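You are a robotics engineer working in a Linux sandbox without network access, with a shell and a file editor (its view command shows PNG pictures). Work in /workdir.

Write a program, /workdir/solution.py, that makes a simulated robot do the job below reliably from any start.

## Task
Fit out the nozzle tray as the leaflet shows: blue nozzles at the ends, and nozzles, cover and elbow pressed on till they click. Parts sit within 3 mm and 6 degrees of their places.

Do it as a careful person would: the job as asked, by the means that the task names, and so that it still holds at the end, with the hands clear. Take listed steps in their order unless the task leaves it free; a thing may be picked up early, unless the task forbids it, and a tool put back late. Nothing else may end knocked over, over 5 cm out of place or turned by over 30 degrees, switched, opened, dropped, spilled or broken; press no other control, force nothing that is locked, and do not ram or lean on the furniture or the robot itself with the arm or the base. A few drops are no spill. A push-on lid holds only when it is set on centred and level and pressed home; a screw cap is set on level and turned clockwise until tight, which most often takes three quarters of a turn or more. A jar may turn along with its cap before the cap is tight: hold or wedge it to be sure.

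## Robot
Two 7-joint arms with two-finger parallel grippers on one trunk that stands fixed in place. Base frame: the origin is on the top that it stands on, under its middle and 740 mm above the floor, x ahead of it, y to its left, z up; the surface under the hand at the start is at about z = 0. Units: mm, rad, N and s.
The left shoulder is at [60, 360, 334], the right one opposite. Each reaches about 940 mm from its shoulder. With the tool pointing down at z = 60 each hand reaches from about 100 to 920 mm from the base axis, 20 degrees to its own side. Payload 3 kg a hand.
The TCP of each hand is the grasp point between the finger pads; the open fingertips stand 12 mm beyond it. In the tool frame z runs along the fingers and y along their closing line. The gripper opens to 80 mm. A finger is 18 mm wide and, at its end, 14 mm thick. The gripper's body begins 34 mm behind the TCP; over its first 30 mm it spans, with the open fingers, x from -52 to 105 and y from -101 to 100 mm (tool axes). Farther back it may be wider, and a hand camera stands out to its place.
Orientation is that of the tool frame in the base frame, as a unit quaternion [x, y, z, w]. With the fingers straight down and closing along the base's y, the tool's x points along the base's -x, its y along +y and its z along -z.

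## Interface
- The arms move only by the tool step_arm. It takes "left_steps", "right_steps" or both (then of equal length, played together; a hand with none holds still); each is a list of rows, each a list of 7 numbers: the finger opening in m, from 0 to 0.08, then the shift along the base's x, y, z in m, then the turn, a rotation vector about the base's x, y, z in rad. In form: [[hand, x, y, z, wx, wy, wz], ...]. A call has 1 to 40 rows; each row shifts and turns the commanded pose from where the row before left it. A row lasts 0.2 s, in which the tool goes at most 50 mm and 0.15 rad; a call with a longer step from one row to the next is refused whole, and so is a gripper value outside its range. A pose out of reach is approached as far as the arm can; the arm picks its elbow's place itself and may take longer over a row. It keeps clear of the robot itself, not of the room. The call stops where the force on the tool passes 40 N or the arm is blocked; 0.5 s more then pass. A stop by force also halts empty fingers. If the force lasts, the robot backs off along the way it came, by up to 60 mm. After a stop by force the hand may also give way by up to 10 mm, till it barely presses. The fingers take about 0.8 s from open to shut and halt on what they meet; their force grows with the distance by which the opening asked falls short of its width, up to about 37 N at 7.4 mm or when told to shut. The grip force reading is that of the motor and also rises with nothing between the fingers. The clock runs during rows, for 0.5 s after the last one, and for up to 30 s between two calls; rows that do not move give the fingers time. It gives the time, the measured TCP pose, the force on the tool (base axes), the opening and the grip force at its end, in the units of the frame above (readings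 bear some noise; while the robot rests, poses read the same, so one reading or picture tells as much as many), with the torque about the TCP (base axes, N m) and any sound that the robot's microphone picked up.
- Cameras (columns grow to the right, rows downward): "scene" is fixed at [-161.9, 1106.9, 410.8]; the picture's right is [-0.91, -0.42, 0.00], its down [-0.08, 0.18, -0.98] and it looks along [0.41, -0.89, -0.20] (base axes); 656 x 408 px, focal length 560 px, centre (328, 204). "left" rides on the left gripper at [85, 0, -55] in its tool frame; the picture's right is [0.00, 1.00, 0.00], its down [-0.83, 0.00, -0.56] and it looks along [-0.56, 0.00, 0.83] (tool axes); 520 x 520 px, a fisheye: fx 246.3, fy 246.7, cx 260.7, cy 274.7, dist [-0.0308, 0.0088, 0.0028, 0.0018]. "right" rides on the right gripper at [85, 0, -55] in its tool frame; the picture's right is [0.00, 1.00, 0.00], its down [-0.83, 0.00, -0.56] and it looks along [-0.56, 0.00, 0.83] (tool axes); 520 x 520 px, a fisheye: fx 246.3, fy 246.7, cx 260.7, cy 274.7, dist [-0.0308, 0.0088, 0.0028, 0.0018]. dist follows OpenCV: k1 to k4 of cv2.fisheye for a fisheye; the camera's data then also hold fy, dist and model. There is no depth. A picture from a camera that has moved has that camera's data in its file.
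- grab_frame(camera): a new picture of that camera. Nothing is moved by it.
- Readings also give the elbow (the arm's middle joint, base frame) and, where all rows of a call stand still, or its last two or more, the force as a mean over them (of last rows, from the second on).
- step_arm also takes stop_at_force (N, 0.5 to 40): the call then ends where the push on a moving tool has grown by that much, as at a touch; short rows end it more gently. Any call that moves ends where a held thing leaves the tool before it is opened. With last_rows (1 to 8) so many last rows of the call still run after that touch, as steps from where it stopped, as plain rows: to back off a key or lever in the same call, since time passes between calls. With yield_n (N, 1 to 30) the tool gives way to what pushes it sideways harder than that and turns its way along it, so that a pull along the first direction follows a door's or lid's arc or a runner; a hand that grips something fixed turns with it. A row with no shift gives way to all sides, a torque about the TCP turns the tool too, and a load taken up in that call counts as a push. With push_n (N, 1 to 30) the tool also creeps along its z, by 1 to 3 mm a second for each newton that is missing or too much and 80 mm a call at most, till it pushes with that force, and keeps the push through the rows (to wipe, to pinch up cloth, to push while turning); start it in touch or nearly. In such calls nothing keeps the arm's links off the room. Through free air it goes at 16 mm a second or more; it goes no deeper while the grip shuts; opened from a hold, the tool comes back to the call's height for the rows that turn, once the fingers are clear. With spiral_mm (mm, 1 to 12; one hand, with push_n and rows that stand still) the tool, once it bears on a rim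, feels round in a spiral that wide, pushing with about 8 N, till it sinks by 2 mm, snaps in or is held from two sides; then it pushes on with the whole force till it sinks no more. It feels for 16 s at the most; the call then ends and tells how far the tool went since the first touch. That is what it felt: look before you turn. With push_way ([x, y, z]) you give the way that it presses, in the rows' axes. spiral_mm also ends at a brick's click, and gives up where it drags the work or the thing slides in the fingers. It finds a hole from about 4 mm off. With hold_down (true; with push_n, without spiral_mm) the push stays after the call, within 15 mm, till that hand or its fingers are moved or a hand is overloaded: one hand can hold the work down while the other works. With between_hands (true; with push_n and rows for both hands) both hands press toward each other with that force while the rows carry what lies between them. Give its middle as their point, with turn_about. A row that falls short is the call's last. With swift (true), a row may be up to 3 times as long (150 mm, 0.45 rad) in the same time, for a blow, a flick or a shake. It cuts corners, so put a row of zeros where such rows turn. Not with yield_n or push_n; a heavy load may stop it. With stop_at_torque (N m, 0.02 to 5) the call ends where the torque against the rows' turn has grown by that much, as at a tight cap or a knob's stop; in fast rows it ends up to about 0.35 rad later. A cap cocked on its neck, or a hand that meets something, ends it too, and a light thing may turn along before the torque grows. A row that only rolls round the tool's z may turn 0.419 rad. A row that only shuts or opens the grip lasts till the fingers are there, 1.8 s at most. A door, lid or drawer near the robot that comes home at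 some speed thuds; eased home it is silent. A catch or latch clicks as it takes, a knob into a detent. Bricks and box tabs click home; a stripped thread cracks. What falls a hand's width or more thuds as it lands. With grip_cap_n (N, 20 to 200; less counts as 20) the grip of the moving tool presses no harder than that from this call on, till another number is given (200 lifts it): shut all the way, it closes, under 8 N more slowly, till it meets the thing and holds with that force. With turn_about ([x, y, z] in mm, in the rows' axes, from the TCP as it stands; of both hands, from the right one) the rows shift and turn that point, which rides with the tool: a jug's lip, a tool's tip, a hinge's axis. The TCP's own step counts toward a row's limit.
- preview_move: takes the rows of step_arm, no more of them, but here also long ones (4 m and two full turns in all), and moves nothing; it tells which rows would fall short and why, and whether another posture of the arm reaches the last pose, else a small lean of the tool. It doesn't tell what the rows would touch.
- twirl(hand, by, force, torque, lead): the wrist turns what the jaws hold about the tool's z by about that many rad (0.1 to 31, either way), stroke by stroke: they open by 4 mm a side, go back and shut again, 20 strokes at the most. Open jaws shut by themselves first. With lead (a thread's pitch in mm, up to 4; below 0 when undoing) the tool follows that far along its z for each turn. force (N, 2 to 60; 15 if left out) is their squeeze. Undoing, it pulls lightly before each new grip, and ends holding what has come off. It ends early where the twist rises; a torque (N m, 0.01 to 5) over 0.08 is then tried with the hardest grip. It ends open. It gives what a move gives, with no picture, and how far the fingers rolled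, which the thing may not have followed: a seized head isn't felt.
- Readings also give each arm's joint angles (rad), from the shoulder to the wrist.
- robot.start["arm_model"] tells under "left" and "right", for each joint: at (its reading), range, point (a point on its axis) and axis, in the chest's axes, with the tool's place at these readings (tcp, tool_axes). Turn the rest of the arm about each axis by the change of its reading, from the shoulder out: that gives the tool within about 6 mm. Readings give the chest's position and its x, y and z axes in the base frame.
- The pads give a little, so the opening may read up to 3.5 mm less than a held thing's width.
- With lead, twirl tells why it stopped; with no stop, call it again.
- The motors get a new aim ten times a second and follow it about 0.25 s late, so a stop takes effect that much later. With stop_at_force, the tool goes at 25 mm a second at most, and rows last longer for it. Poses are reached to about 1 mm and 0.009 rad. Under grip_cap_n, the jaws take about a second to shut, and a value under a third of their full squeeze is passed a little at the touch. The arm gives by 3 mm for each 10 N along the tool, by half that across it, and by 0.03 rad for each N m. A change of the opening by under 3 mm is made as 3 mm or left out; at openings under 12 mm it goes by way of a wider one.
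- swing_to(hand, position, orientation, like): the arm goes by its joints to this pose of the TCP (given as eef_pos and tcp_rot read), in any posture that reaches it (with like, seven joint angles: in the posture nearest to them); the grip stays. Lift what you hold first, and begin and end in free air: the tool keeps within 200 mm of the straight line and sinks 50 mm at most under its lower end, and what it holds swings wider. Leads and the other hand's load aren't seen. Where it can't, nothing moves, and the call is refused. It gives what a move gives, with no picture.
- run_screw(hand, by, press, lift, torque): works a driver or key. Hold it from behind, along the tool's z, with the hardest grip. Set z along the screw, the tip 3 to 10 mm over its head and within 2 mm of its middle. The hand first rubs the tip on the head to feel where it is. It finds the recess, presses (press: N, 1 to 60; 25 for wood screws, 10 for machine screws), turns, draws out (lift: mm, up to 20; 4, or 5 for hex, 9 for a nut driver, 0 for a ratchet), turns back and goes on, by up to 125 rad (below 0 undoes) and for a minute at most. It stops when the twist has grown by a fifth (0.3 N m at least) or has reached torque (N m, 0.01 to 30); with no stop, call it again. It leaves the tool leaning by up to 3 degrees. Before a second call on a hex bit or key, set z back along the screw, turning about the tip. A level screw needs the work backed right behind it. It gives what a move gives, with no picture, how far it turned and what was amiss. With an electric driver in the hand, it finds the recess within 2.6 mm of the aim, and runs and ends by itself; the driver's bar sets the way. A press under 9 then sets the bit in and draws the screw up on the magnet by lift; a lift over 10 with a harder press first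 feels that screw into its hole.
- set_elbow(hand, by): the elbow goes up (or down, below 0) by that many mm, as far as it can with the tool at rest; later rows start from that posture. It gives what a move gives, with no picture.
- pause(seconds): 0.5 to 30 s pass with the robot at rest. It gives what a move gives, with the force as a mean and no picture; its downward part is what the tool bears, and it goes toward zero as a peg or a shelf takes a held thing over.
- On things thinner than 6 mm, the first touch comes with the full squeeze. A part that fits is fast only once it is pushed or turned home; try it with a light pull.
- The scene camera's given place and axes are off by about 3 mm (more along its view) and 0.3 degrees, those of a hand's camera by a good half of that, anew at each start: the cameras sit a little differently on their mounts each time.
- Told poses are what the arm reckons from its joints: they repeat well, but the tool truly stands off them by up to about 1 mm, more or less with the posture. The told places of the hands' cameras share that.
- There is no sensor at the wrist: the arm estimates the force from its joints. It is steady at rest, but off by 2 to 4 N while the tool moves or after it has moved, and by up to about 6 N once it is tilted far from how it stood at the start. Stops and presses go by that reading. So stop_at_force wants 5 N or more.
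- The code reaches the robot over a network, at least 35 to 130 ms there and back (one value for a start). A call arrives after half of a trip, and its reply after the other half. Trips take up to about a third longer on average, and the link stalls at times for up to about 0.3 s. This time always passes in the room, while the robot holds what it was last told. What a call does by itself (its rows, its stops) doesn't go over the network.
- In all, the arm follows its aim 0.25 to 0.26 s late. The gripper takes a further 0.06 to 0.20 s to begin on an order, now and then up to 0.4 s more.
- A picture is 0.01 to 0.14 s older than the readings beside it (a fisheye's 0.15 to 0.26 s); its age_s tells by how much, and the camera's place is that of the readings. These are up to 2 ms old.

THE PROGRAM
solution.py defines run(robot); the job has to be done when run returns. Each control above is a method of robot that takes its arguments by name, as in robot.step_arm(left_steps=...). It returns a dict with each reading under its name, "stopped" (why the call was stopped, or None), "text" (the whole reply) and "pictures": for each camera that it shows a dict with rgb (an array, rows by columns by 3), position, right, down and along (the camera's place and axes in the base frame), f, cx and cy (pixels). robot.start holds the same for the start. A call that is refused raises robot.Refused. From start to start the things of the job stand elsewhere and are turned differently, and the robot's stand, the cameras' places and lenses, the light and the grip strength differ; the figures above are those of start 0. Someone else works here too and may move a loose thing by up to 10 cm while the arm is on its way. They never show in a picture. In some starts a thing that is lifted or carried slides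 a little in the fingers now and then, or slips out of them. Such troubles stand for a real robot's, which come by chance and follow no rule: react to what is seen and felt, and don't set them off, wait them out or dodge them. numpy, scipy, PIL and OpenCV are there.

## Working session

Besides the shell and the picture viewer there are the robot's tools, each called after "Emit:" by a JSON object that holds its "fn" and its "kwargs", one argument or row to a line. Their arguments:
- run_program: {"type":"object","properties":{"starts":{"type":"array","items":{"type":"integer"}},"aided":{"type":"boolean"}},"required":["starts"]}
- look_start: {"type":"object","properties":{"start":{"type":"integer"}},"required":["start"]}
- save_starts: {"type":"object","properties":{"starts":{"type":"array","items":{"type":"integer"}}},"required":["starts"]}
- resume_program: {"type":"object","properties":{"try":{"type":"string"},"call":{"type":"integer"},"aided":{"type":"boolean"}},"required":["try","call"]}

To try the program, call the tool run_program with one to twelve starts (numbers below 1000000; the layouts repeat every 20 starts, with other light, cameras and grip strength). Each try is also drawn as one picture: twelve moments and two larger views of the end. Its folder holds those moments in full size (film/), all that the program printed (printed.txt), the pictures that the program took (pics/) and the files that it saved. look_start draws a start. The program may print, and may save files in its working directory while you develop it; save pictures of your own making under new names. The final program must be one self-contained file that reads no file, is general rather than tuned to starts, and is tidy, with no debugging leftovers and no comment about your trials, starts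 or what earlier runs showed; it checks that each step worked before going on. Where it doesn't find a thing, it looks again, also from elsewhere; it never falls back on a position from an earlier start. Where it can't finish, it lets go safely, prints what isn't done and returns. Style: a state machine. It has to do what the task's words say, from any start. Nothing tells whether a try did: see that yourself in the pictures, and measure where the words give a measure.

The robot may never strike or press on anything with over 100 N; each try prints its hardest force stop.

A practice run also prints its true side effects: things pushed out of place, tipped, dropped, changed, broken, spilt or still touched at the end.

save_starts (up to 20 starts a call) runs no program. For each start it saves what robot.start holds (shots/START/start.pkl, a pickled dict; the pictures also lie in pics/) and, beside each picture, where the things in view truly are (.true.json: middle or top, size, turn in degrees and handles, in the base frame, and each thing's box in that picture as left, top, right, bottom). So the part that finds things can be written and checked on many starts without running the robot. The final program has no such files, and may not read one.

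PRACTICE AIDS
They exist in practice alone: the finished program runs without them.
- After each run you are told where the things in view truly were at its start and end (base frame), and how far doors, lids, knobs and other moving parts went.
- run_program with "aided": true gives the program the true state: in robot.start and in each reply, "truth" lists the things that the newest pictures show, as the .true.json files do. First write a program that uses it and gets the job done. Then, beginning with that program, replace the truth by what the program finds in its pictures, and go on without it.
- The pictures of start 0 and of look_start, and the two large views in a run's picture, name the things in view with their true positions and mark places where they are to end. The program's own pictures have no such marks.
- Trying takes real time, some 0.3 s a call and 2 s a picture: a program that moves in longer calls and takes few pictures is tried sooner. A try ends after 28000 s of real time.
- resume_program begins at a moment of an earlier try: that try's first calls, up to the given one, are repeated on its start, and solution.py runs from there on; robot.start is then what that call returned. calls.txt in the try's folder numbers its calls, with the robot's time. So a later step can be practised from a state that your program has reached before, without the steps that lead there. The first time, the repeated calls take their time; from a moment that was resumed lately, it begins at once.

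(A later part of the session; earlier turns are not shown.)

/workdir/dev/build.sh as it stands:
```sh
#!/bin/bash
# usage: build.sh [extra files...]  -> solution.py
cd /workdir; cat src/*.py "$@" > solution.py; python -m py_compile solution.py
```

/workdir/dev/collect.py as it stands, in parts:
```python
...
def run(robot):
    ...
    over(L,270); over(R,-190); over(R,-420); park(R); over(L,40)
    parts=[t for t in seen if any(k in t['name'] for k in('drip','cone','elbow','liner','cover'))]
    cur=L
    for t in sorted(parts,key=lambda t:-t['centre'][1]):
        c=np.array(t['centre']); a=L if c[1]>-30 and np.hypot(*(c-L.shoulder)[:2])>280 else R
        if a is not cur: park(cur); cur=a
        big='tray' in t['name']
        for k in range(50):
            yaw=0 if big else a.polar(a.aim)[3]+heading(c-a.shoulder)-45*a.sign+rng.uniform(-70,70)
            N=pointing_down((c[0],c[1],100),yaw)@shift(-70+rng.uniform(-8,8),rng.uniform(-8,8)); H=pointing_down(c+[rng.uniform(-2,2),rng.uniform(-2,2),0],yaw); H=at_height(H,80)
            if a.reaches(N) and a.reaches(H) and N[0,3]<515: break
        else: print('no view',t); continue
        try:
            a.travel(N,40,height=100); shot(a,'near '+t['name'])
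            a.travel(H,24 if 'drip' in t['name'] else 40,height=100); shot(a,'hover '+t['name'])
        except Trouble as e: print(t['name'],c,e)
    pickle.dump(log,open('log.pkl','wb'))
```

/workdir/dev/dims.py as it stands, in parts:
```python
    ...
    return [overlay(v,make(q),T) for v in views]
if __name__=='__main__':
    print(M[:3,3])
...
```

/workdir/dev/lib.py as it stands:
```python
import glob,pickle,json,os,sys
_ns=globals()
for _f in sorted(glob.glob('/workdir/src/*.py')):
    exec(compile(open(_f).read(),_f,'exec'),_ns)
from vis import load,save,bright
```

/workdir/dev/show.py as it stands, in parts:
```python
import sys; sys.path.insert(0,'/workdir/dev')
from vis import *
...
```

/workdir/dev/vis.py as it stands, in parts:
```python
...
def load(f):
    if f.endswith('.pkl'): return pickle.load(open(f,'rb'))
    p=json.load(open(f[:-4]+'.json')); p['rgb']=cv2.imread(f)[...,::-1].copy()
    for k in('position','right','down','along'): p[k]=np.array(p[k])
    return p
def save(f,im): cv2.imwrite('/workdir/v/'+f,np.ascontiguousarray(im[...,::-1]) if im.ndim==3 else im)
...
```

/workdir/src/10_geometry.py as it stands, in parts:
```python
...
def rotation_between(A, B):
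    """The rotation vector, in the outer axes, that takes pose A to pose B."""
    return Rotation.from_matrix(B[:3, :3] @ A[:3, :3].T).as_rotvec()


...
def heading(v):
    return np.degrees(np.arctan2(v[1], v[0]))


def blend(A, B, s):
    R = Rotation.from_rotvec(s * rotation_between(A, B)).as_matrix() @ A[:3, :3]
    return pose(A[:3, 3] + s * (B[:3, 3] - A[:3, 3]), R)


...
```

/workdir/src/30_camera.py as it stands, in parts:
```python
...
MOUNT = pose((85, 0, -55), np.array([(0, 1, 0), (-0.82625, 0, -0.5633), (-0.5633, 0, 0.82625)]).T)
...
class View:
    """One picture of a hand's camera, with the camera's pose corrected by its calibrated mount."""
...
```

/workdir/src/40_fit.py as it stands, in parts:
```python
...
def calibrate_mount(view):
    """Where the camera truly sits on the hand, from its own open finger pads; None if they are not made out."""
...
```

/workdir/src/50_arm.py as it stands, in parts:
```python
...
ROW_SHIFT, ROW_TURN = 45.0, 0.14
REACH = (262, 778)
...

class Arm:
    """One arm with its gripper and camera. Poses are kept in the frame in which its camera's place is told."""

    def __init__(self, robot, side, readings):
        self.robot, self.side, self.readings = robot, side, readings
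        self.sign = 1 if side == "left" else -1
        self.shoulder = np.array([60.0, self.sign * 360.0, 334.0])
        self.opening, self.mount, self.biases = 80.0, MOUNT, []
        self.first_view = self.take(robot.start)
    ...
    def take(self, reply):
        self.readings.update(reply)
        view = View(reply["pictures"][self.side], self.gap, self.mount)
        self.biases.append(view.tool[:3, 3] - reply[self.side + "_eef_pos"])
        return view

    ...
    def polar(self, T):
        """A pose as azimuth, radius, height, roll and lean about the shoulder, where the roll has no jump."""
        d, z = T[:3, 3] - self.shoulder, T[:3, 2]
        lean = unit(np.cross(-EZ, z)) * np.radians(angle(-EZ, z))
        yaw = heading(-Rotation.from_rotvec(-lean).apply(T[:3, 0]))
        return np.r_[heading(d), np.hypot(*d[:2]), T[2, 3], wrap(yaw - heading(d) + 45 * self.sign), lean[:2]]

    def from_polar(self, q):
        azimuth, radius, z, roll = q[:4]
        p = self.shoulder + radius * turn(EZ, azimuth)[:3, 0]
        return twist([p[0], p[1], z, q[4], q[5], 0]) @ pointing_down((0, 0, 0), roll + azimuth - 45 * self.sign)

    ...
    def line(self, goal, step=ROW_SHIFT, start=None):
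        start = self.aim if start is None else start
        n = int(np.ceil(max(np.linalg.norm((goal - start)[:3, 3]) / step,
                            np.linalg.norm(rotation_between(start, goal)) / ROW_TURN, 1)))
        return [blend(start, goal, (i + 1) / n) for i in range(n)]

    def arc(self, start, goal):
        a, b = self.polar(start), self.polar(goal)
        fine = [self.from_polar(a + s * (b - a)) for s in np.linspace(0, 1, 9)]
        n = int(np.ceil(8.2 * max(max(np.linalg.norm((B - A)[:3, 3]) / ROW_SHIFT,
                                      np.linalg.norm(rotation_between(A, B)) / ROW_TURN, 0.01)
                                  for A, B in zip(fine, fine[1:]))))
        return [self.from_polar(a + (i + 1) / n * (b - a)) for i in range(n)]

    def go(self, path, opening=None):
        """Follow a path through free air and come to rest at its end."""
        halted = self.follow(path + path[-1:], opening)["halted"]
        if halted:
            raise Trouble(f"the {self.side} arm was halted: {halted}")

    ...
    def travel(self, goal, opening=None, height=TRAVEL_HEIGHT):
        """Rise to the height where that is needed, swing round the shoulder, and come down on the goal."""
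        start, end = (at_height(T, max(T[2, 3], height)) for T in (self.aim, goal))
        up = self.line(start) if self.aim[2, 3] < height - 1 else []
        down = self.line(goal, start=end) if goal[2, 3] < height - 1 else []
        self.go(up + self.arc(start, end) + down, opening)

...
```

Emit:
{"fn": "run_program", "kwargs": {
  "starts": [21,27,28],
  "aided": true
}}

```text
start 21: the program crashed; ended at 2 s after 2 calls; force stops 0; side effects: none; picture: runs/012_start21/film.png
truly, at the start (base frame, mm): tray liner middle [440.0, 80.0, 30.0], turned -90.0 degrees; splash cone middle [509.0, -21.0, 14.0], turned 89.0 degrees; white drip nozzle middle [355.0, 237.0, 20.0], turned -169.0 degrees; white drip nozzle middle [311.0, 107.0, 20.0], turned 161.0 degrees; blue drip nozzle middle [378.0, 186.0, 20.0], turned 62.0 degrees; white drip nozzle middle [340.0, 68.0, 28.0], turned -90.0 degrees; white drip nozzle middle [388.0, -19.0, 20.0], turned 44.0 degrees; blue drip nozzle middle [366.0, 34.0, 20.0], turned -17.0 degrees; tray cover middle [440.0, -300.0, 25.0], turned -90.0 degrees; feed elbow middle [372.0, -398.0, 20.0], turned 97.0 degrees; tray leaflet middle [620.0, -110.0, 133.0], turned -90.0 degrees; tray kit board middle [335.0, -110.0, 16.0], turned -90.0 degrees; nozzle tray middle [250.0, -110.0, 35.0], turned -90.0 degrees
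truly, at the end (base frame, mm): tray liner middle [440.0, 80.0, 30.0], turned -90.0 degrees; splash cone middle [509.0, -21.0, 14.0], turned 89.0 degrees; white drip nozzle middle [355.0, 237.0, 20.0], turned -169.0 degrees; white drip nozzle middle [311.0, 107.0, 20.0], turned 161.0 degrees; blue drip nozzle middle [378.0, 186.0, 20.0], turned 62.0 degrees; white drip nozzle middle [340.0, 68.0, 28.0], turned -90.0 degrees; white drip nozzle middle [388.0, -19.0, 20.0], turned 44.0 degrees; blue drip nozzle middle [366.0, 34.0, 20.0], turned -17.0 degrees; tray cover middle [440.0, -300.0, 25.0], turned -90.0 degrees; feed elbow middle [372.0, -398.0, 20.0], turned 97.0 degrees; tray leaflet middle [620.0, -110.0, 133.0], turned -90.0 degrees; tray kit board middle [335.0, -110.0, 16.0], turned -90.0 degrees; nozzle tray middle [250.0, -110.0, 35.0], turned -90.0 degrees
Traceback (most recent call last):
  File "solution.py", line 512, in run
    over(L,270); over(R,-190); over(R,-420); park(R); over(L,40)
    ~~~~^^^^^^^
  File "solution.py", line 509, in over
    for t in shot(a,'over'):
             ~~~~^^^^^^^^^^
  File "solution.py", line 504, in shot
    r=robot.grab_frame(camera=a.side); a.take(r); return note(a,label,r)
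                                       ~~~~~~^^^
  File "solution.py", line 419, in take
    self.biases.append(view.tool[:3, 3] - reply[self.side + "_eef_pos"])
                                          ~~~~~^^^^^^^^^^^^^^^^^^^^^^^^
KeyError: 'left_eef_pos'

start 27: the program crashed; ended at 2 s after 2 calls; force stops 0; side effects: none; picture: runs/012_start27/film.png
truly, at the start (base frame, mm): tray liner middle [440.0, 80.0, 30.0], turned -90.0 degrees; splash cone middle [381.0, -78.0, 23.0], turned 85.0 degrees; white drip nozzle middle [270.0, 377.0, 8.0], turned -42.0 degrees; white drip nozzle middle [310.0, 133.0, 20.0], turned 96.0 degrees; blue drip nozzle middle [385.0, 168.0, 20.0], turned 31.0 degrees; white drip nozzle middle [386.0, 40.0, 20.0], turned 169.0 degrees; white drip nozzle middle [364.0, -22.0, 20.0], turned 7.0 degrees; blue drip nozzle middle [364.0, 10.0, 20.0], turned 147.0 degrees; tray cover middle [464.0, -300.0, 25.0], turned -94.0 degrees; feed elbow middle [326.0, -376.0, 20.0], turned 81.0 degrees; tray leaflet middle [626.0, -123.0, 133.0], turned -89.0 degrees; tray kit board middle [335.0, -110.0, 16.0], turned -90.0 degrees; nozzle tray middle [250.0, -110.0, 35.0], turned -90.0 degrees
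truly, at the end (base frame, mm): tray liner middle [440.0, 80.0, 30.0], turned -90.0 degrees; splash cone middle [381.0, -78.0, 23.0], turned 85.0 degrees; white drip nozzle middle [270.0, 377.0, 8.0], turned -42.0 degrees; white drip nozzle middle [310.0, 133.0, 20.0], turned 96.0 degrees; blue drip nozzle middle [385.0, 168.0, 20.0], turned 31.0 degrees; white drip nozzle middle [386.0, 40.0, 20.0], turned 169.0 degrees; white drip nozzle middle [364.0, -22.0, 20.0], turned 7.0 degrees; blue drip nozzle middle [364.0, 10.0, 20.0], turned 147.0 degrees; tray cover middle [464.0, -300.0, 25.0], turned -94.0 degrees; feed elbow middle [326.0, -376.0, 20.0], turned 81.0 degrees; tray leaflet middle [626.0, -123.0, 133.0], turned -89.0 degrees; tray kit board middle [335.0, -110.0, 16.0], turned -90.0 degrees; nozzle tray middle [250.0, -110.0, 35.0], turned -90.0 degrees
Traceback (most recent call last):
  File "solution.py", line 512, in run
    over(L,270); over(R,-190); over(R,-420); park(R); over(L,40)
    ~~~~^^^^^^^
  File "solution.py", line 509, in over
    for t in shot(a,'over'):
             ~~~~^^^^^^^^^^
  File "solution.py", line 504, in shot
    r=robot.grab_frame(camera=a.side); a.take(r); return note(a,label,r)
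                                       ~~~~~~^^^
  File "solution.py", line 419, in take
    self.biases.append(view.tool[:3, 3] - reply[self.side + "_eef_pos"])
                                          ~~~~~^^^^^^^^^^^^^^^^^^^^^^^^
KeyError: 'left_eef_pos'

start 28: the program crashed; ended at 2 s after 2 calls; force stops 0; side effects: none; picture: runs/012_start28/film.png
truly, at the start (base frame, mm): tray liner middle [440.0, 80.0, 30.0], turned -90.0 degrees; splash cone middle [383.0, -116.0, 23.0], turned 125.0 degrees; white drip nozzle middle [386.0, 304.0, 8.0], turned -48.0 degrees; white drip nozzle middle [381.0, 115.0, 20.0], turned 117.0 degrees; blue drip nozzle middle [340.0, 156.0, 28.0], turned -90.0 degrees; white drip nozzle middle [340.0, 68.0, 28.0], turned -90.0 degrees; white drip nozzle middle [340.0, -20.0, 28.0], turned -90.0 degrees; blue drip nozzle middle [380.0, 45.0, 20.0], turned -135.0 degrees; tray cover middle [440.0, -300.0, 25.0], turned -90.0 degrees; feed elbow middle [368.0, -325.0, 20.0], turned -82.0 degrees; tray leaflet middle [625.0, -105.0, 133.0], turned -89.0 degrees; tray kit board middle [335.0, -110.0, 16.0], turned -90.0 degrees; nozzle tray middle [250.0, -110.0, 35.0], turned -90.0 degrees
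truly, at the end (base frame, mm): tray liner middle [440.0, 80.0, 30.0], turned -90.0 degrees; splash cone middle [383.0, -116.0, 23.0], turned 125.0 degrees; white drip nozzle middle [386.0, 304.0, 8.0], turned -48.0 degrees; white drip nozzle middle [381.0, 115.0, 20.0], turned 117.0 degrees; blue drip nozzle middle [340.0, 156.0, 28.0], turned -90.0 degrees; white drip nozzle middle [340.0, 68.0, 28.0], turned -90.0 degrees; white drip nozzle middle [340.0, -20.0, 28.0], turned -90.0 degrees; blue drip nozzle middle [380.0, 45.0, 20.0], turned -135.0 degrees; tray cover middle [440.0, -300.0, 25.0], turned -90.0 degrees; feed elbow middle [368.0, -325.0, 20.0], turned -82.0 degrees; tray leaflet middle [625.0, -105.0, 133.0], turned -89.0 degrees; tray kit board middle [335.0, -110.0, 16.0], turned -90.0 degrees; nozzle tray middle [250.0, -110.0, 35.0], turned -90.0 degrees
Traceback (most recent call last):
  File "solution.py", line 512, in run
    over(L,270); over(R,-190); over(R,-420); park(R); over(L,40)
    ~~~~^^^^^^^
  File "solution.py", line 509, in over
    for t in shot(a,'over'):
             ~~~~^^^^^^^^^^
  File "solution.py", line 504, in shot
    r=robot.grab_frame(camera=a.side); a.take(r); return note(a,label,r)
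                                       ~~~~~~^^^
  File "solution.py", line 419, in take
    self.biases.append(view.tool[:3, 3] - reply[self.side + "_eef_pos"])
                                          ~~~~~^^^^^^^^^^^^^^^^^^^^^^^^
KeyError: 'left_eef_pos'
```

```bash
cd /workdir; ls runs; ls -la --time-style=full-iso runs/*start2[178]/log.pkl; cat runs/*start2[178]/printed.txt
```

```text
002_start1
003_start0
004_start0
007_start0
008_start0
009_start0
010_start0
011_start0
012_start21
012_start27
012_start28
Traceback (most recent call last):
  File "solution.py", line 512, in run
    over(L,270); over(R,-190); over(R,-420); park(R); over(L,40)
    ~~~~^^^^^^^
  File "solution.py", line 509, in over
    for t in shot(a,'over'):
             ~~~~^^^^^^^^^^
  File "solution.py", line 504, in shot
    r=robot.grab_frame(camera=a.side); a.take(r); return note(a,label,r)
                                       ~~~~~~^^^
  File "solution.py", line 419, in take
    self.biases.append(view.tool[:3, 3] - reply[self.side + "_eef_pos"])
                                          ~~~~~^^^^^^^^^^^^^^^^^^^^^^^^
KeyError: 'left_eef_pos'
Traceback (most recent call last):
  File "solution.py", line 512, in run
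    over(L,270); over(R,-190); over(R,-420); park(R); over(L,40)
    ~~~~^^^^^^^
  File "solution.py", line 509, in over
    for t in shot(a,'over'):
             ~~~~^^^^^^^^^^
  File "solution.py", line 504, in shot
    r=robot.grab_frame(camera=a.side); a.take(r); return note(a,label,r)
                                       ~~~~~~^^^
  File "solution.py", line 419, in take
    self.biases.append(view.tool[:3, 3] - reply[self.side + "_eef_pos"])
                                          ~~~~~^^^^^^^^^^^^^^^^^^^^^^^^
KeyError: 'left_eef_pos'
Traceback (most recent call last):
  File "solution.py", line 512, in run
    over(L,270); over(R,-190); over(R,-420); park(R); over(L,40)
    ~~~~^^^^^^^
  File "solution.py", line 509, in over
    for t in shot(a,'over'):
             ~~~~^^^^^^^^^^
  File "solution.py", line 504, in shot
    r=robot.grab_frame(camera=a.side); a.take(r); return note(a,label,r)
                                       ~~~~~~^^^
  File "solution.py", line 419, in take
    self.biases.append(view.tool[:3, 3] - reply[self.side + "_eef_pos"])
                                          ~~~~~^^^^^^^^^^^^^^^^^^^^^^^^
KeyError: 'left_eef_pos'ls: cannot access 'runs/*start2[178]/log.pkl': No such file or directory
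```

```bash
cd /workdir; python - <<'E'
s=open('src/50_arm.py').read()
s=s.replace('''        self.readings.update(reply)
        view = View(reply["pictures"][self.side], self.gap, self.mount)
        self.biases.append(view.tool[:3, 3] - reply[self.side + "_eef_pos"])''','''        view = View(reply["pictures"][self.side], self.gap, self.mount)
        self.biases.append(view.tool[:3, 3] - self.readings[self.side + "_eef_pos"])''')
open('src/50_arm.py','w').write(s)
E
sed -i 's/rd={};/rd=dict(robot.start);/' dev/collect.py; dev/build.sh dev/collect.py
```

```text
(no output)
```

Emit:
{"fn": "run_program", "kwargs": {
  "starts": [21,27],
  "aided": true
}}

```text
start 21: the program ran to its end; ended at 60 s after 50 calls; force stops 0; side effects: none; picture: runs/013_start21/film.png
truly, at the start (base frame, mm): tray liner middle [440.0, 80.0, 30.0], turned -90.0 degrees; splash cone middle [509.0, -21.0, 14.0], turned 89.0 degrees; white drip nozzle middle [355.0, 237.0, 20.0], turned -169.0 degrees; white drip nozzle middle [311.0, 107.0, 20.0], turned 161.0 degrees; blue drip nozzle middle [378.0, 186.0, 20.0], turned 62.0 degrees; white drip nozzle middle [340.0, 68.0, 28.0], turned -90.0 degrees; white drip nozzle middle [388.0, -19.0, 20.0], turned 44.0 degrees; blue drip nozzle middle [366.0, 34.0, 20.0], turned -17.0 degrees; tray cover middle [440.0, -300.0, 25.0], turned -90.0 degrees; feed elbow middle [372.0, -398.0, 20.0], turned 97.0 degrees; tray leaflet middle [620.0, -110.0, 133.0], turned -90.0 degrees; tray kit board middle [335.0, -110.0, 16.0], turned -90.0 degrees; nozzle tray middle [250.0, -110.0, 35.0], turned -90.0 degrees
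truly, at the end (base frame, mm): tray liner middle [440.0, 80.0, 30.0], turned -90.0 degrees; splash cone middle [509.0, -21.0, 14.0], turned 89.0 degrees; white drip nozzle middle [355.0, 237.0, 20.0], turned -169.0 degrees; white drip nozzle middle [311.0, 107.0, 20.0], turned 161.0 degrees; blue drip nozzle middle [378.0, 186.0, 20.0], turned 62.0 degrees; white drip nozzle middle [340.0, 68.0, 28.0], turned -90.0 degrees; white drip nozzle middle [388.0, -19.0, 20.0], turned 44.0 degrees; blue drip nozzle middle [366.0, 34.0, 20.0], turned -17.0 degrees; tray cover middle [440.0, -300.0, 25.0], turned -90.0 degrees; feed elbow middle [372.0, -398.0, 20.0], turned 97.0 degrees; tray kit board middle [335.0, -110.0, 16.0], turned -90.0 degrees; nozzle tray middle [250.0, -110.0, 35.0], turned -90.0 degrees; tray leaflet middle [630.0, -108.0, 133.0], turned -92.0 degrees

start 27: the program ran to its end; ended at 72 s after 45 calls; force stops 0; side effects: none; picture: runs/013_start27/film.png
truly, at the start (base frame, mm): tray liner middle [440.0, 80.0, 30.0], turned -90.0 degrees; splash cone middle [381.0, -78.0, 23.0], turned 85.0 degrees; white drip nozzle middle [270.0, 377.0, 8.0], turned -42.0 degrees; white drip nozzle middle [310.0, 133.0, 20.0], turned 96.0 degrees; blue drip nozzle middle [385.0, 168.0, 20.0], turned 31.0 degrees; white drip nozzle middle [386.0, 40.0, 20.0], turned 169.0 degrees; white drip nozzle middle [364.0, -22.0, 20.0], turned 7.0 degrees; blue drip nozzle middle [364.0, 10.0, 20.0], turned 147.0 degrees; tray cover middle [464.0, -300.0, 25.0], turned -94.0 degrees; feed elbow middle [326.0, -376.0, 20.0], turned 81.0 degrees; tray leaflet middle [626.0, -123.0, 133.0], turned -89.0 degrees; tray kit board middle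 [335.0, -110.0, 16.0], turned -90.0 degrees; nozzle tray middle [250.0, -110.0, 35.0], turned -90.0 degrees
truly, at the end (base frame, mm): tray liner middle [440.0, 80.0, 30.0], turned -90.0 degrees; splash cone middle [381.0, -78.0, 23.0], turned 85.0 degrees; white drip nozzle middle [310.0, 133.0, 20.0], turned 96.0 degrees; blue drip nozzle middle [385.0, 168.0, 20.0], turned 31.0 degrees; white drip nozzle middle [386.0, 40.0, 20.0], turned 169.0 degrees; white drip nozzle middle [364.0, -22.0, 20.0], turned 7.0 degrees; blue drip nozzle middle [364.0, 10.0, 20.0], turned 147.0 degrees; tray cover middle [464.0, -300.0, 25.0], turned -94.0 degrees; feed elbow middle [326.0, -376.0, 20.0], turned 81.0 degrees; nozzle tray middle [250.0, -110.0, 35.0], turned -90.0 degrees; tray kit board middle [335.0, -110.0, 16.0], turned -90.0 degrees; tray leaflet middle [654.0, -109.0, 133.0], turned -90.0 degrees
white drip nozzle [270. 377.   8.] the right arm was halted: out of reach
no view {'name': 'tray cover', 'centre': [464.0, -300.0, 25.0], 'size': [300.0, 62.0, 25.0], 'yaw': -94.0, 'tilt': 0, 'foot_top_z': [12.0, 37.0]}
```

```bash
cd /workdir; ls -la --time-style=full-iso runs/*start2[178]/log.pkl runs/013*/solution.py
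```

```text
-rw-r--r-- 1 agent agent 21156294 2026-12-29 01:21:57.921704545 +0000 runs/013_start21/log.pkl
-rw-r--r-- 1 agent agent    21761 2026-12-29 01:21:19.205354300 +0000 runs/013_start21/solution.py
-rw-r--r-- 1 agent agent 17898459 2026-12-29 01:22:01.150567744 +0000 runs/013_start27/log.pkl
-rw-r--r-- 1 agent agent    21761 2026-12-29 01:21:19.581415621 +0000 runs/013_start27/solution.py
```

View /workdir/runs/013_start27/film.png

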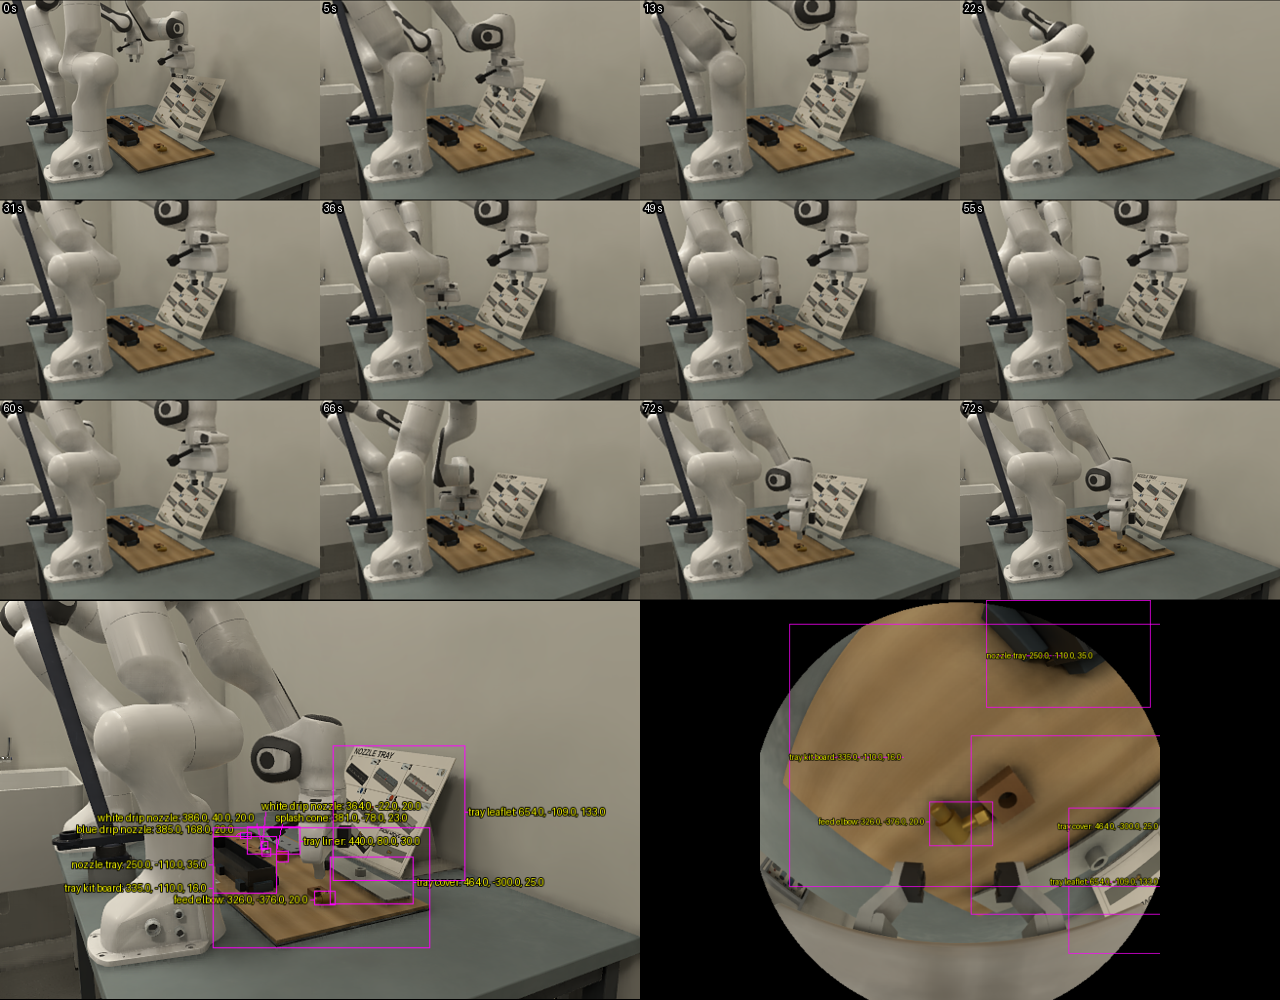

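```bash
cd /workdir; python - <<'E'
import pickle,numpy as np
for s in (21,27):
    log=pickle.load(open(f'runs/013_start{s}/log.pkl','rb'))
    for e in log:
        lf=[t for t in (e['truth'] or []) if 'leaflet' in t['name']]
        T=e['aim']; print(s,e['side'],e['label'],T[:3,3].round(),round(np.degrees(np.arctan2(-T[1,0],-T[0,0]))),lf[0]['centre'] if lf else None)
E
```

```text
21 left start [573. 230. 303.] 0 [620.0, -110.0, 133.0]
21 right start [ 536. -199.  321.] 0 [620.0, -110.0, 133.0]
21 left over [390. 270. 230.] 0 [620.0, -110.0, 133.0]
21 right over [ 390. -190.  230.] 0 [620.0, -110.0, 133.0]
21 right over [ 390. -420.  230.] 0 [620.0, -110.0, 133.0]
21 left over [390.  40. 230.] 0 [620.0, -110.0, 133.0]
21 left near white drip nozzle [353. 311. 100.] 88 None
21 left hover white drip nozzle [353. 236.  80.] 88 [620.0, -110.0, 133.0]
21 left near blue drip nozzle [442. 223. 100.] 33 [620.0, -110.0, 133.0]
21 left hover blue drip nozzle [377. 186.  80.] 33 [620.0, -110.0, 133.0]
21 left near white drip nozzle [348. 160. 100.] 48 [620.0, -110.0, 133.0]
21 left hover white drip nozzle [310. 108.  80.] 48 [620.0, -110.0, 133.0]
21 left near tray liner [511.  85. 100.] 0 [620.0, -110.0, 133.0]
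21 left hover tray liner [439.  79.  80.] 0 [620.0, -110.0, 133.0]
21 left near white drip nozzle [380. 135. 100.] 56 [620.0, -110.0, 133.0]
21 left hover white drip nozzle [338.  69.  80.] 56 [620.0, -110.0, 133.0]
21 left near blue drip nozzle [432.  65. 100.] 25 [620.0, -110.0, 133.0]
21 left hover blue drip nozzle [367.  35.  80.] 25 [620.0, -110.0, 133.0]
21 left near white drip nozzle [427.  43. 100.] 52 [620.0, -110.0, 133.0]
21 left hover white drip nozzle [389. -18.  80.] 52 [620.0, -110.0, 133.0]
21 left near splash cone [466.  40. 100.] 122 [620.0, -110.0, 133.0]
21 left hover splash cone [510. -22.  80.] 122 [627.0, -111.0, 133.0]
21 right near tray cover [ 514. -298.  100.] 0 [630.0, -108.0, 133.0]
21 right hover tray cover [ 440. -300.   80.] 0 [630.0, -108.0, 133.0]
21 right near feed elbow [ 424. -442.  100.] -34 [630.0, -108.0, 133.0]
21 right hover feed elbow [ 374. -396.   80.] -34 [630.0, -108.0, 133.0]
27 left start [519. 292. 336.] 0 [626.0, -123.0, 133.0]
27 right start [ 538. -167.  279.] 0 [626.0, -123.0, 133.0]
27 left over [390. 270. 230.] 0 [626.0, -123.0, 133.0]
27 right over [ 390. -190.  230.] 0 [626.0, -123.0, 133.0]
27 right over [ 390. -420.  230.] 0 [626.0, -123.0, 133.0]
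27 left over [390.  40. 230.] 0 [626.0, -123.0, 133.0]
27 left near blue drip nozzle [349.  99. 100.] -121 [654.0, -109.0, 133.0]
27 left hover blue drip nozzle [387. 169.  80.] -121 [654.0, -109.0, 133.0]
27 left near white drip nozzle [272.  70. 100.] -117 [654.0, -109.0, 133.0]
27 left hover white drip nozzle [312. 132.  80.] -117 [654.0, -109.0, 133.0]
27 left near tray liner [507.  77. 100.] 0 [654.0, -109.0, 133.0]
27 left hover tray liner [439.  79.  80.] 0 [654.0, -109.0, 133.0]
27 left near white drip nozzle [435. -12. 100.] -41 [654.0, -109.0, 133.0]
27 left hover white drip nozzle [385.  42.  80.] -41 [654.0, -109.0, 133.0]
27 left near blue drip nozzle [410. -53. 100.] -53 [654.0, -109.0, 133.0]
27 left hover blue drip nozzle [362.  10.  80.] -53 [654.0, -109.0, 133.0]
27 left near white drip nozzle [413. -64. 100.] -48 [654.0, -109.0, 133.0]
27 left hover white drip nozzle [366. -24.  80.] -48 [654.0, -109.0, 133.0]
27 right near splash cone [402. -10. 100.] 67 [654.0, -109.0, 133.0]
27 right hover splash cone [381. -80.  80.] 67 [654.0, -109.0, 133.0]
27 right near feed elbow [ 375. -425.  100.] -42 [654.0, -109.0, 133.0]
27 right hover feed elbow [ 327. -375.   80.] -42 [654.0, -109.0, 133.0]
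```

```bash
cd /workdir; cat > dev/sheet.py <<'E'
import sys; sys.path.insert(0,'/workdir/dev')
from lib import *
def show(v): return (255*np.clip(v.rgb*.8,0,1)**.8).astype(np.uint8)
def sheet(ims,n=3,name='a.png'):
    ims=list(ims)
    while len(ims)%n: ims.append(ims[0]*0)
    save(name,np.vstack([np.hstack(ims[i:i+n]) for i in range(0,len(ims),n)]))
def getlog(s):
    f=sorted(glob.glob(f'/workdir/runs/*_start{s}/log.pkl'))[-1]; log=pickle.load(open(f,'rb')); M={}
    for e in log:
        if e['side'] not in M or M[e['side']] is None: M[e['side']]=calibrate_mount(View(e['pic'],e['gap']))
    for e in log: e['view']=View(e['pic'],e['gap'],M[e['side']] if M[e['side']] is not None else MOUNT)
    return log
if __name__=='__main__':
    log=getlog(int(sys.argv[1])); ims=[]
    for i in map(int,sys.argv[2:]):
        im=show(log[i]['view']); cv2.putText(im,f"{i} {log[i]['label']}",(5,15),0,.5,(255,255,0),1); ims.append(im)
    sheet(ims)
E
python dev/sheet.py 21 2 5 3 4 20 21
```

```text
(no output)
```

View /workdir/v/a.png

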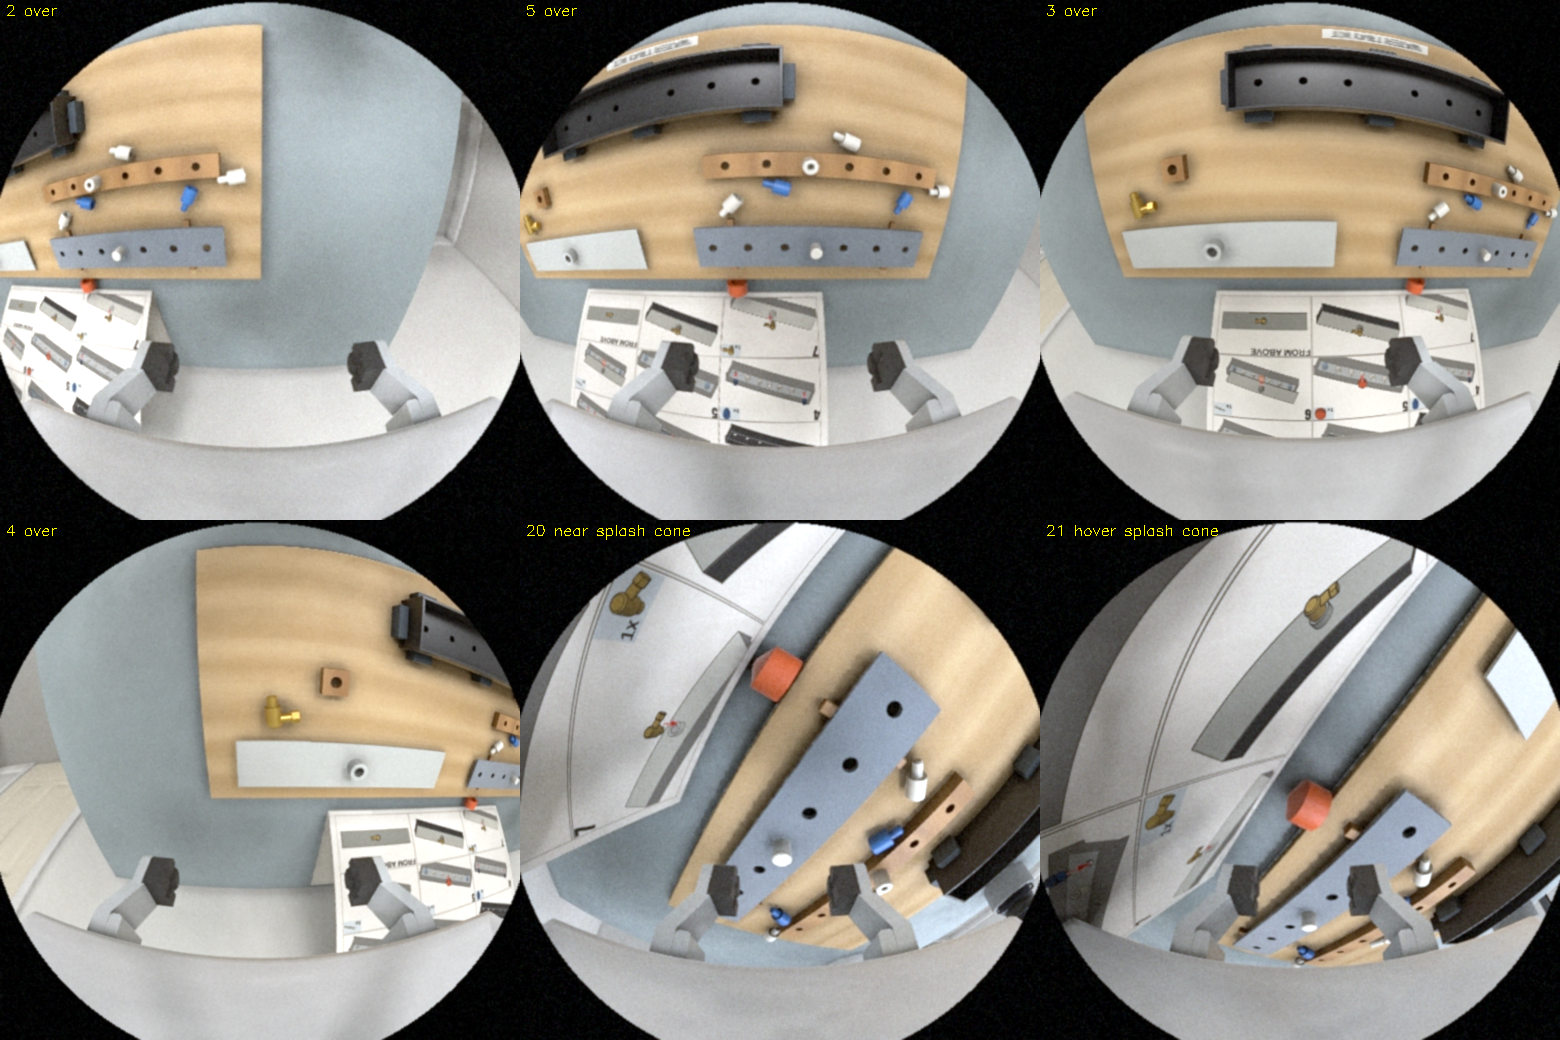

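```bash
cd /workdir; python - <<'E'
s=open('src/50_arm.py').read()
old=s[s.index("    def arc(self"):s.index("    def go(self")]
new='''    def sweep(self, start, goal):
        """A straight way that keeps off the shoulder, with the wrist rolling the way its joint allows."""
        a, b = self.polar(start), self.polar(goal)

        def at(s):
            q, d = a + s * (b - a), blend(start, goal, s)[:3, 3] - self.shoulder
            return self.from_polar([heading(d), max(np.hypot(*d[:2]), min(q[1], REACH[0] + 15)), *q[2:]])

        fine = [at(s) for s in np.linspace(0, 1, 17)]
        n = int(np.ceil(16.3 * max(rows_between(A, B) for A, B in zip(fine, fine[1:])) + 0.01))
        return [at((i + 1) / n) for i in range(n)]

'''
s=s.replace(old,new).replace("self.arc(","self.sweep(")
s=s.replace('''        n = int(np.ceil(max(np.linalg.norm((goal - start)[:3, 3]) / step,
                            np.linalg.norm(rotation_between(start, goal)) / ROW_TURN, 1)))
''','''        n = max(1, int(np.ceil(rows_between(start, goal, step))))
''')
s=s.replace('''class Arm:''','''def rows_between(A, B, step=ROW_SHIFT):
    return max(np.linalg.norm((B - A)[:3, 3]) / step, np.linalg.norm(rotation_between(A, B)) / ROW_TURN)


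class Arm:''')
open('src/50_arm.py','w').write(s)
s=open('dev/collect.py').read()
s=s.replace("N[0,3]<515","N[0,3]<(545 if big else 480)").replace("heading(c-a.shoulder)-45*a.sign+rng.uniform(-70,70)","heading(c-a.shoulder)-45*a.sign+rng.uniform(-1,1)*(70+3*k)")
open('dev/collect.py','w').write(s)
E
dev/build.sh dev/collect.py
```

```text
(no output)
```

Emit:
{"fn": "run_program", "kwargs": {
  "starts": [22,23,28,33,36,29],
  "aided": true
}}

```text
start 22: the program ran to its end; ended at 57 s after 50 calls; force stops 0; side effects: none; picture: runs/014_start22/film.png
truly, at the start (base frame, mm): tray liner middle [440.0, 80.0, 30.0], turned -90.0 degrees; splash cone middle [328.0, -245.0, 23.0], turned 41.0 degrees; white drip nozzle middle [310.0, 205.0, 20.0], turned -131.0 degrees; white drip nozzle middle [340.0, 112.0, 28.0], turned -90.0 degrees; blue drip nozzle middle [340.0, 156.0, 28.0], turned -90.0 degrees; white drip nozzle middle [379.0, 16.0, 20.0], turned -117.0 degrees; white drip nozzle middle [338.0, -94.0, 20.0], turned -26.0 degrees; blue drip nozzle middle [375.0, -34.0, 20.0], turned 82.0 degrees; tray cover middle [440.0, -300.0, 25.0], turned -90.0 degrees; feed elbow middle [335.0, -350.0, 31.0], turned -90.0 degrees; tray leaflet middle [618.0, -85.0, 133.0], turned -91.0 degrees; tray kit board middle [335.0, -110.0, 16.0], turned -90.0 degrees
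truly, at the end (base frame, mm): tray liner middle [440.0, 80.0, 30.0], turned -90.0 degrees; splash cone middle [328.0, -245.0, 23.0], turned 41.0 degrees; white drip nozzle middle [310.0, 205.0, 20.0], turned -131.0 degrees; white drip nozzle middle [340.0, 112.0, 28.0], turned -90.0 degrees; blue drip nozzle middle [340.0, 156.0, 28.0], turned -90.0 degrees; white drip nozzle middle [379.0, 16.0, 20.0], turned -117.0 degrees; white drip nozzle middle [338.0, -94.0, 20.0], turned -26.0 degrees; blue drip nozzle middle [375.0, -34.0, 20.0], turned 82.0 degrees; tray cover middle [440.0, -300.0, 25.0], turned -90.0 degrees; feed elbow middle [335.0, -350.0, 31.0], turned -90.0 degrees; tray kit board middle [335.0, -110.0, 16.0], turned -90.0 degrees; nozzle tray middle [250.0, -110.0, 35.0], turned -90.0 degrees; tray leaflet middle [618.0, -85.0, 133.0], turned -91.0 degrees

start 23: the program ran to its end; ended at 55 s after 50 calls; force stops 0; side effects: none; picture: runs/014_start23/film.png
truly, at the start (base frame, mm): tray liner middle [440.0, 80.0, 30.0], turned -90.0 degrees; splash cone middle [330.0, -259.0, 23.0], turned -105.0 degrees; white drip nozzle middle [367.0, 232.0, 20.0], turned -21.0 degrees; white drip nozzle middle [340.0, 112.0, 28.0], turned -90.0 degrees; blue drip nozzle middle [340.0, 156.0, 28.0], turned -90.0 degrees; white drip nozzle middle [367.0, 69.0, 20.0], turned 160.0 degrees; white drip nozzle middle [340.0, -20.0, 28.0], turned -90.0 degrees; blue drip nozzle middle [340.0, 24.0, 28.0], turned -90.0 degrees; tray cover middle [468.0, -248.0, 25.0], turned -87.0 degrees; feed elbow middle [390.0, -420.0, 20.0], turned -85.0 degrees; tray leaflet middle [623.0, -105.0, 133.0], turned -89.0 degrees; tray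 kit board middle [335.0, -110.0, 16.0], turned -90.0 degrees
truly, at the end (base frame, mm): tray liner middle [440.0, 80.0, 30.0], turned -90.0 degrees; splash cone middle [330.0, -259.0, 23.0], turned -105.0 degrees; white drip nozzle middle [367.0, 232.0, 20.0], turned -21.0 degrees; white drip nozzle middle [340.0, 112.0, 28.0], turned -90.0 degrees; blue drip nozzle middle [340.0, 156.0, 28.0], turned -90.0 degrees; white drip nozzle middle [367.0, 69.0, 20.0], turned 160.0 degrees; white drip nozzle middle [340.0, -20.0, 28.0], turned -90.0 degrees; blue drip nozzle middle [340.0, 24.0, 28.0], turned -90.0 degrees; tray cover middle [468.0, -248.0, 25.0], turned -87.0 degrees; feed elbow middle [390.0, -420.0, 20.0], turned -85.0 degrees; tray kit board middle [335.0, -110.0, 16.0], turned -90.0 degrees; nozzle tray middle [250.0, -110.0, 35.0], turned -90.0 degrees; tray leaflet middle [623.0, -105.0, 133.0], turned -89.0 degrees

start 28: the program ran to its end; ended at 49 s after 50 calls; force stops 0; side effects: none; picture: runs/014_start28/film.png
truly, at the start (base frame, mm): tray liner middle [440.0, 80.0, 30.0], turned -90.0 degrees; splash cone middle [383.0, -116.0, 23.0], turned 125.0 degrees; white drip nozzle middle [386.0, 304.0, 8.0], turned -48.0 degrees; white drip nozzle middle [381.0, 115.0, 20.0], turned 117.0 degrees; blue drip nozzle middle [340.0, 156.0, 28.0], turned -90.0 degrees; white drip nozzle middle [340.0, 68.0, 28.0], turned -90.0 degrees; white drip nozzle middle [340.0, -20.0, 28.0], turned -90.0 degrees; blue drip nozzle middle [380.0, 45.0, 20.0], turned -135.0 degrees; tray cover middle [440.0, -300.0, 25.0], turned -90.0 degrees; feed elbow middle [368.0, -325.0, 20.0], turned -82.0 degrees; tray leaflet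 middle [625.0, -105.0, 133.0], turned -89.0 degrees; tray kit board middle [335.0, -110.0, 16.0], turned -90.0 degrees; nozzle tray middle [250.0, -110.0, 35.0], turned -90.0 degrees
truly, at the end (base frame, mm): tray liner middle [440.0, 80.0, 30.0], turned -90.0 degrees; splash cone middle [383.0, -116.0, 23.0], turned 125.0 degrees; white drip nozzle middle [386.0, 304.0, 8.0], turned -48.0 degrees; white drip nozzle middle [381.0, 115.0, 20.0], turned 117.0 degrees; blue drip nozzle middle [340.0, 156.0, 28.0], turned -90.0 degrees; white drip nozzle middle [340.0, 68.0, 28.0], turned -90.0 degrees; white drip nozzle middle [340.0, -20.0, 28.0], turned -90.0 degrees; blue drip nozzle middle [380.0, 45.0, 20.0], turned -135.0 degrees; tray cover middle [440.0, -300.0, 25.0], turned -90.0 degrees; feed elbow middle [368.0, -325.0, 20.0], turned -82.0 degrees; tray kit board middle [335.0, -110.0, 16.0], turned -90.0 degrees; nozzle tray middle [250.0, -110.0, 35.0], turned -90.0 degrees; tray leaflet middle [625.0, -105.0, 133.0], turned -89.0 degrees

start 33: the program ran to its end; ended at 56 s after 50 calls; force stops 0; side effects: none; picture: runs/014_start33/film.png
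truly, at the start (base frame, mm): tray liner middle [440.0, -20.0, 30.0], turned -90.0 degrees; splash cone middle [386.0, -234.0, 23.0], turned 12.0 degrees; white drip nozzle middle [389.0, 133.0, 20.0], turned 0.0 degrees; white drip nozzle middle [379.0, 27.0, 20.0], turned 176.0 degrees; blue drip nozzle middle [340.0, 56.0, 28.0], turned -90.0 degrees; white drip nozzle middle [340.0, -32.0, 28.0], turned -90.0 degrees; white drip nozzle middle [351.0, -189.0, 20.0], turned 174.0 degrees; blue drip nozzle middle [375.0, -52.0, 20.0], turned -115.0 degrees; tray cover middle [469.0, -339.0, 25.0], turned 93.0 degrees; feed elbow middle [355.0, -470.0, 20.0], turned -158.0 degrees; tray leaflet middle [630.0, -206.0, 133.0], turned -89.0 degrees; tray kit board middle [335.0, -210.0, 16.0], turned -90.0 degrees; nozzle tray middle [250.0, -210.0, 35.0], turned -90.0 degrees
truly, at the end (base frame, mm): tray liner middle [440.0, -20.0, 30.0], turned -90.0 degrees; splash cone middle [386.0, -234.0, 23.0], turned 12.0 degrees; white drip nozzle middle [389.0, 133.0, 20.0], turned 0.0 degrees; white drip nozzle middle [379.0, 27.0, 20.0], turned 176.0 degrees; blue drip nozzle middle [340.0, 56.0, 28.0], turned -90.0 degrees; white drip nozzle middle [340.0, -32.0, 28.0], turned -90.0 degrees; white drip nozzle middle [351.0, -189.0, 20.0], turned 174.0 degrees; blue drip nozzle middle [375.0, -52.0, 20.0], turned -115.0 degrees; tray cover middle [469.0, -339.0, 25.0], turned 93.0 degrees; feed elbow middle [355.0, -470.0, 20.0], turned -158.0 degrees; tray kit board middle [335.0, -210.0, 16.0], turned -90.0 degrees; nozzle tray middle [250.0, -210.0, 35.0], turned -90.0 degrees; tray leaflet middle [630.0, -206.0, 133.0], turned -89.0 degrees

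start 36: the program ran to its end; ended at 57 s after 50 calls; force stops 0; side effects: none; picture: runs/014_start36/film.png
truly, at the start (base frame, mm): tray liner middle [440.0, -20.0, 30.0], turned -90.0 degrees; splash cone middle [330.0, -410.0, 23.0], turned 2.0 degrees; white drip nozzle middle [340.0, 154.0, 20.0], turned 175.0 degrees; white drip nozzle middle [315.0, 60.0, 20.0], turned 49.0 degrees; blue drip nozzle middle [369.0, 97.0, 20.0], turned -11.0 degrees; white drip nozzle middle [377.0, -31.0, 20.0], turned -128.0 degrees; white drip nozzle middle [381.0, -107.0, 20.0], turned 130.0 degrees; blue drip nozzle middle [340.0, -76.0, 28.0], turned -90.0 degrees; tray cover middle [440.0, -400.0, 25.0], turned -90.0 degrees; feed elbow middle [348.0, -489.0, 20.0], turned 142.0 degrees; tray leaflet middle [626.0, -249.0, 133.0], turned -90.0 degrees; tray kit board middle [335.0, -210.0, 16.0], turned -90.0 degrees; nozzle tray middle [250.0, -210.0, 35.0], turned -90.0 degrees
truly, at the end (base frame, mm): tray liner middle [440.0, -20.0, 30.0], turned -90.0 degrees; splash cone middle [330.0, -410.0, 23.0], turned 2.0 degrees; white drip nozzle middle [340.0, 154.0, 20.0], turned 175.0 degrees; white drip nozzle middle [315.0, 60.0, 20.0], turned 49.0 degrees; blue drip nozzle middle [369.0, 97.0, 20.0], turned -11.0 degrees; white drip nozzle middle [377.0, -31.0, 20.0], turned -128.0 degrees; white drip nozzle middle [381.0, -107.0, 20.0], turned 130.0 degrees; blue drip nozzle middle [340.0, -76.0, 28.0], turned -90.0 degrees; tray cover middle [440.0, -400.0, 25.0], turned -90.0 degrees; feed elbow middle [348.0, -489.0, 20.0], turned 142.0 degrees; tray kit board middle [335.0, -210.0, 16.0], turned -90.0 degrees; nozzle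 tray middle [250.0, -210.0, 35.0], turned -90.0 degrees; tray leaflet middle [626.0, -249.0, 133.0], turned -90.0 degrees

start 29: the program ran to its end; ended at 51 s after 50 calls; force stops 0; side effects: none; picture: runs/014_start29/film.png
truly, at the start (base frame, mm): tray liner middle [440.0, 180.0, 30.0], turned -90.0 degrees; splash cone middle [381.0, -1.0, 23.0], turned 32.0 degrees; white drip nozzle middle [363.0, 277.0, 20.0], turned 152.0 degrees; white drip nozzle middle [340.0, 212.0, 28.0], turned -90.0 degrees; blue drip nozzle middle [370.0, 243.0, 20.0], turned -44.0 degrees; white drip nozzle middle [340.0, 168.0, 28.0], turned -90.0 degrees; white drip nozzle middle [373.0, 92.0, 20.0], turned -81.0 degrees; blue drip nozzle middle [340.0, 124.0, 28.0], turned -90.0 degrees; tray cover middle [440.0, -200.0, 25.0], turned -90.0 degrees; feed elbow middle [365.0, -262.0, 20.0], turned -124.0 degrees; tray leaflet middle [621.0, -19.0, 133.0], turned -92.0 degrees
truly, at the end (base frame, mm): tray liner middle [440.0, 180.0, 30.0], turned -90.0 degrees; splash cone middle [381.0, -1.0, 23.0], turned 32.0 degrees; white drip nozzle middle [363.0, 277.0, 20.0], turned 152.0 degrees; white drip nozzle middle [340.0, 212.0, 28.0], turned -90.0 degrees; blue drip nozzle middle [370.0, 243.0, 20.0], turned -44.0 degrees; white drip nozzle middle [340.0, 168.0, 28.0], turned -90.0 degrees; white drip nozzle middle [373.0, 92.0, 20.0], turned -81.0 degrees; blue drip nozzle middle [340.0, 124.0, 28.0], turned -90.0 degrees; tray cover middle [440.0, -200.0, 25.0], turned -90.0 degrees; feed elbow middle [365.0, -262.0, 20.0], turned -124.0 degrees; tray kit board middle [335.0, -10.0, 16.0], turned -90.0 degrees; nozzle tray middle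 [250.0, -10.0, 35.0], turned -90.0 degrees; tray leaflet middle [621.0, -19.0, 133.0], turned -92.0 degrees
```

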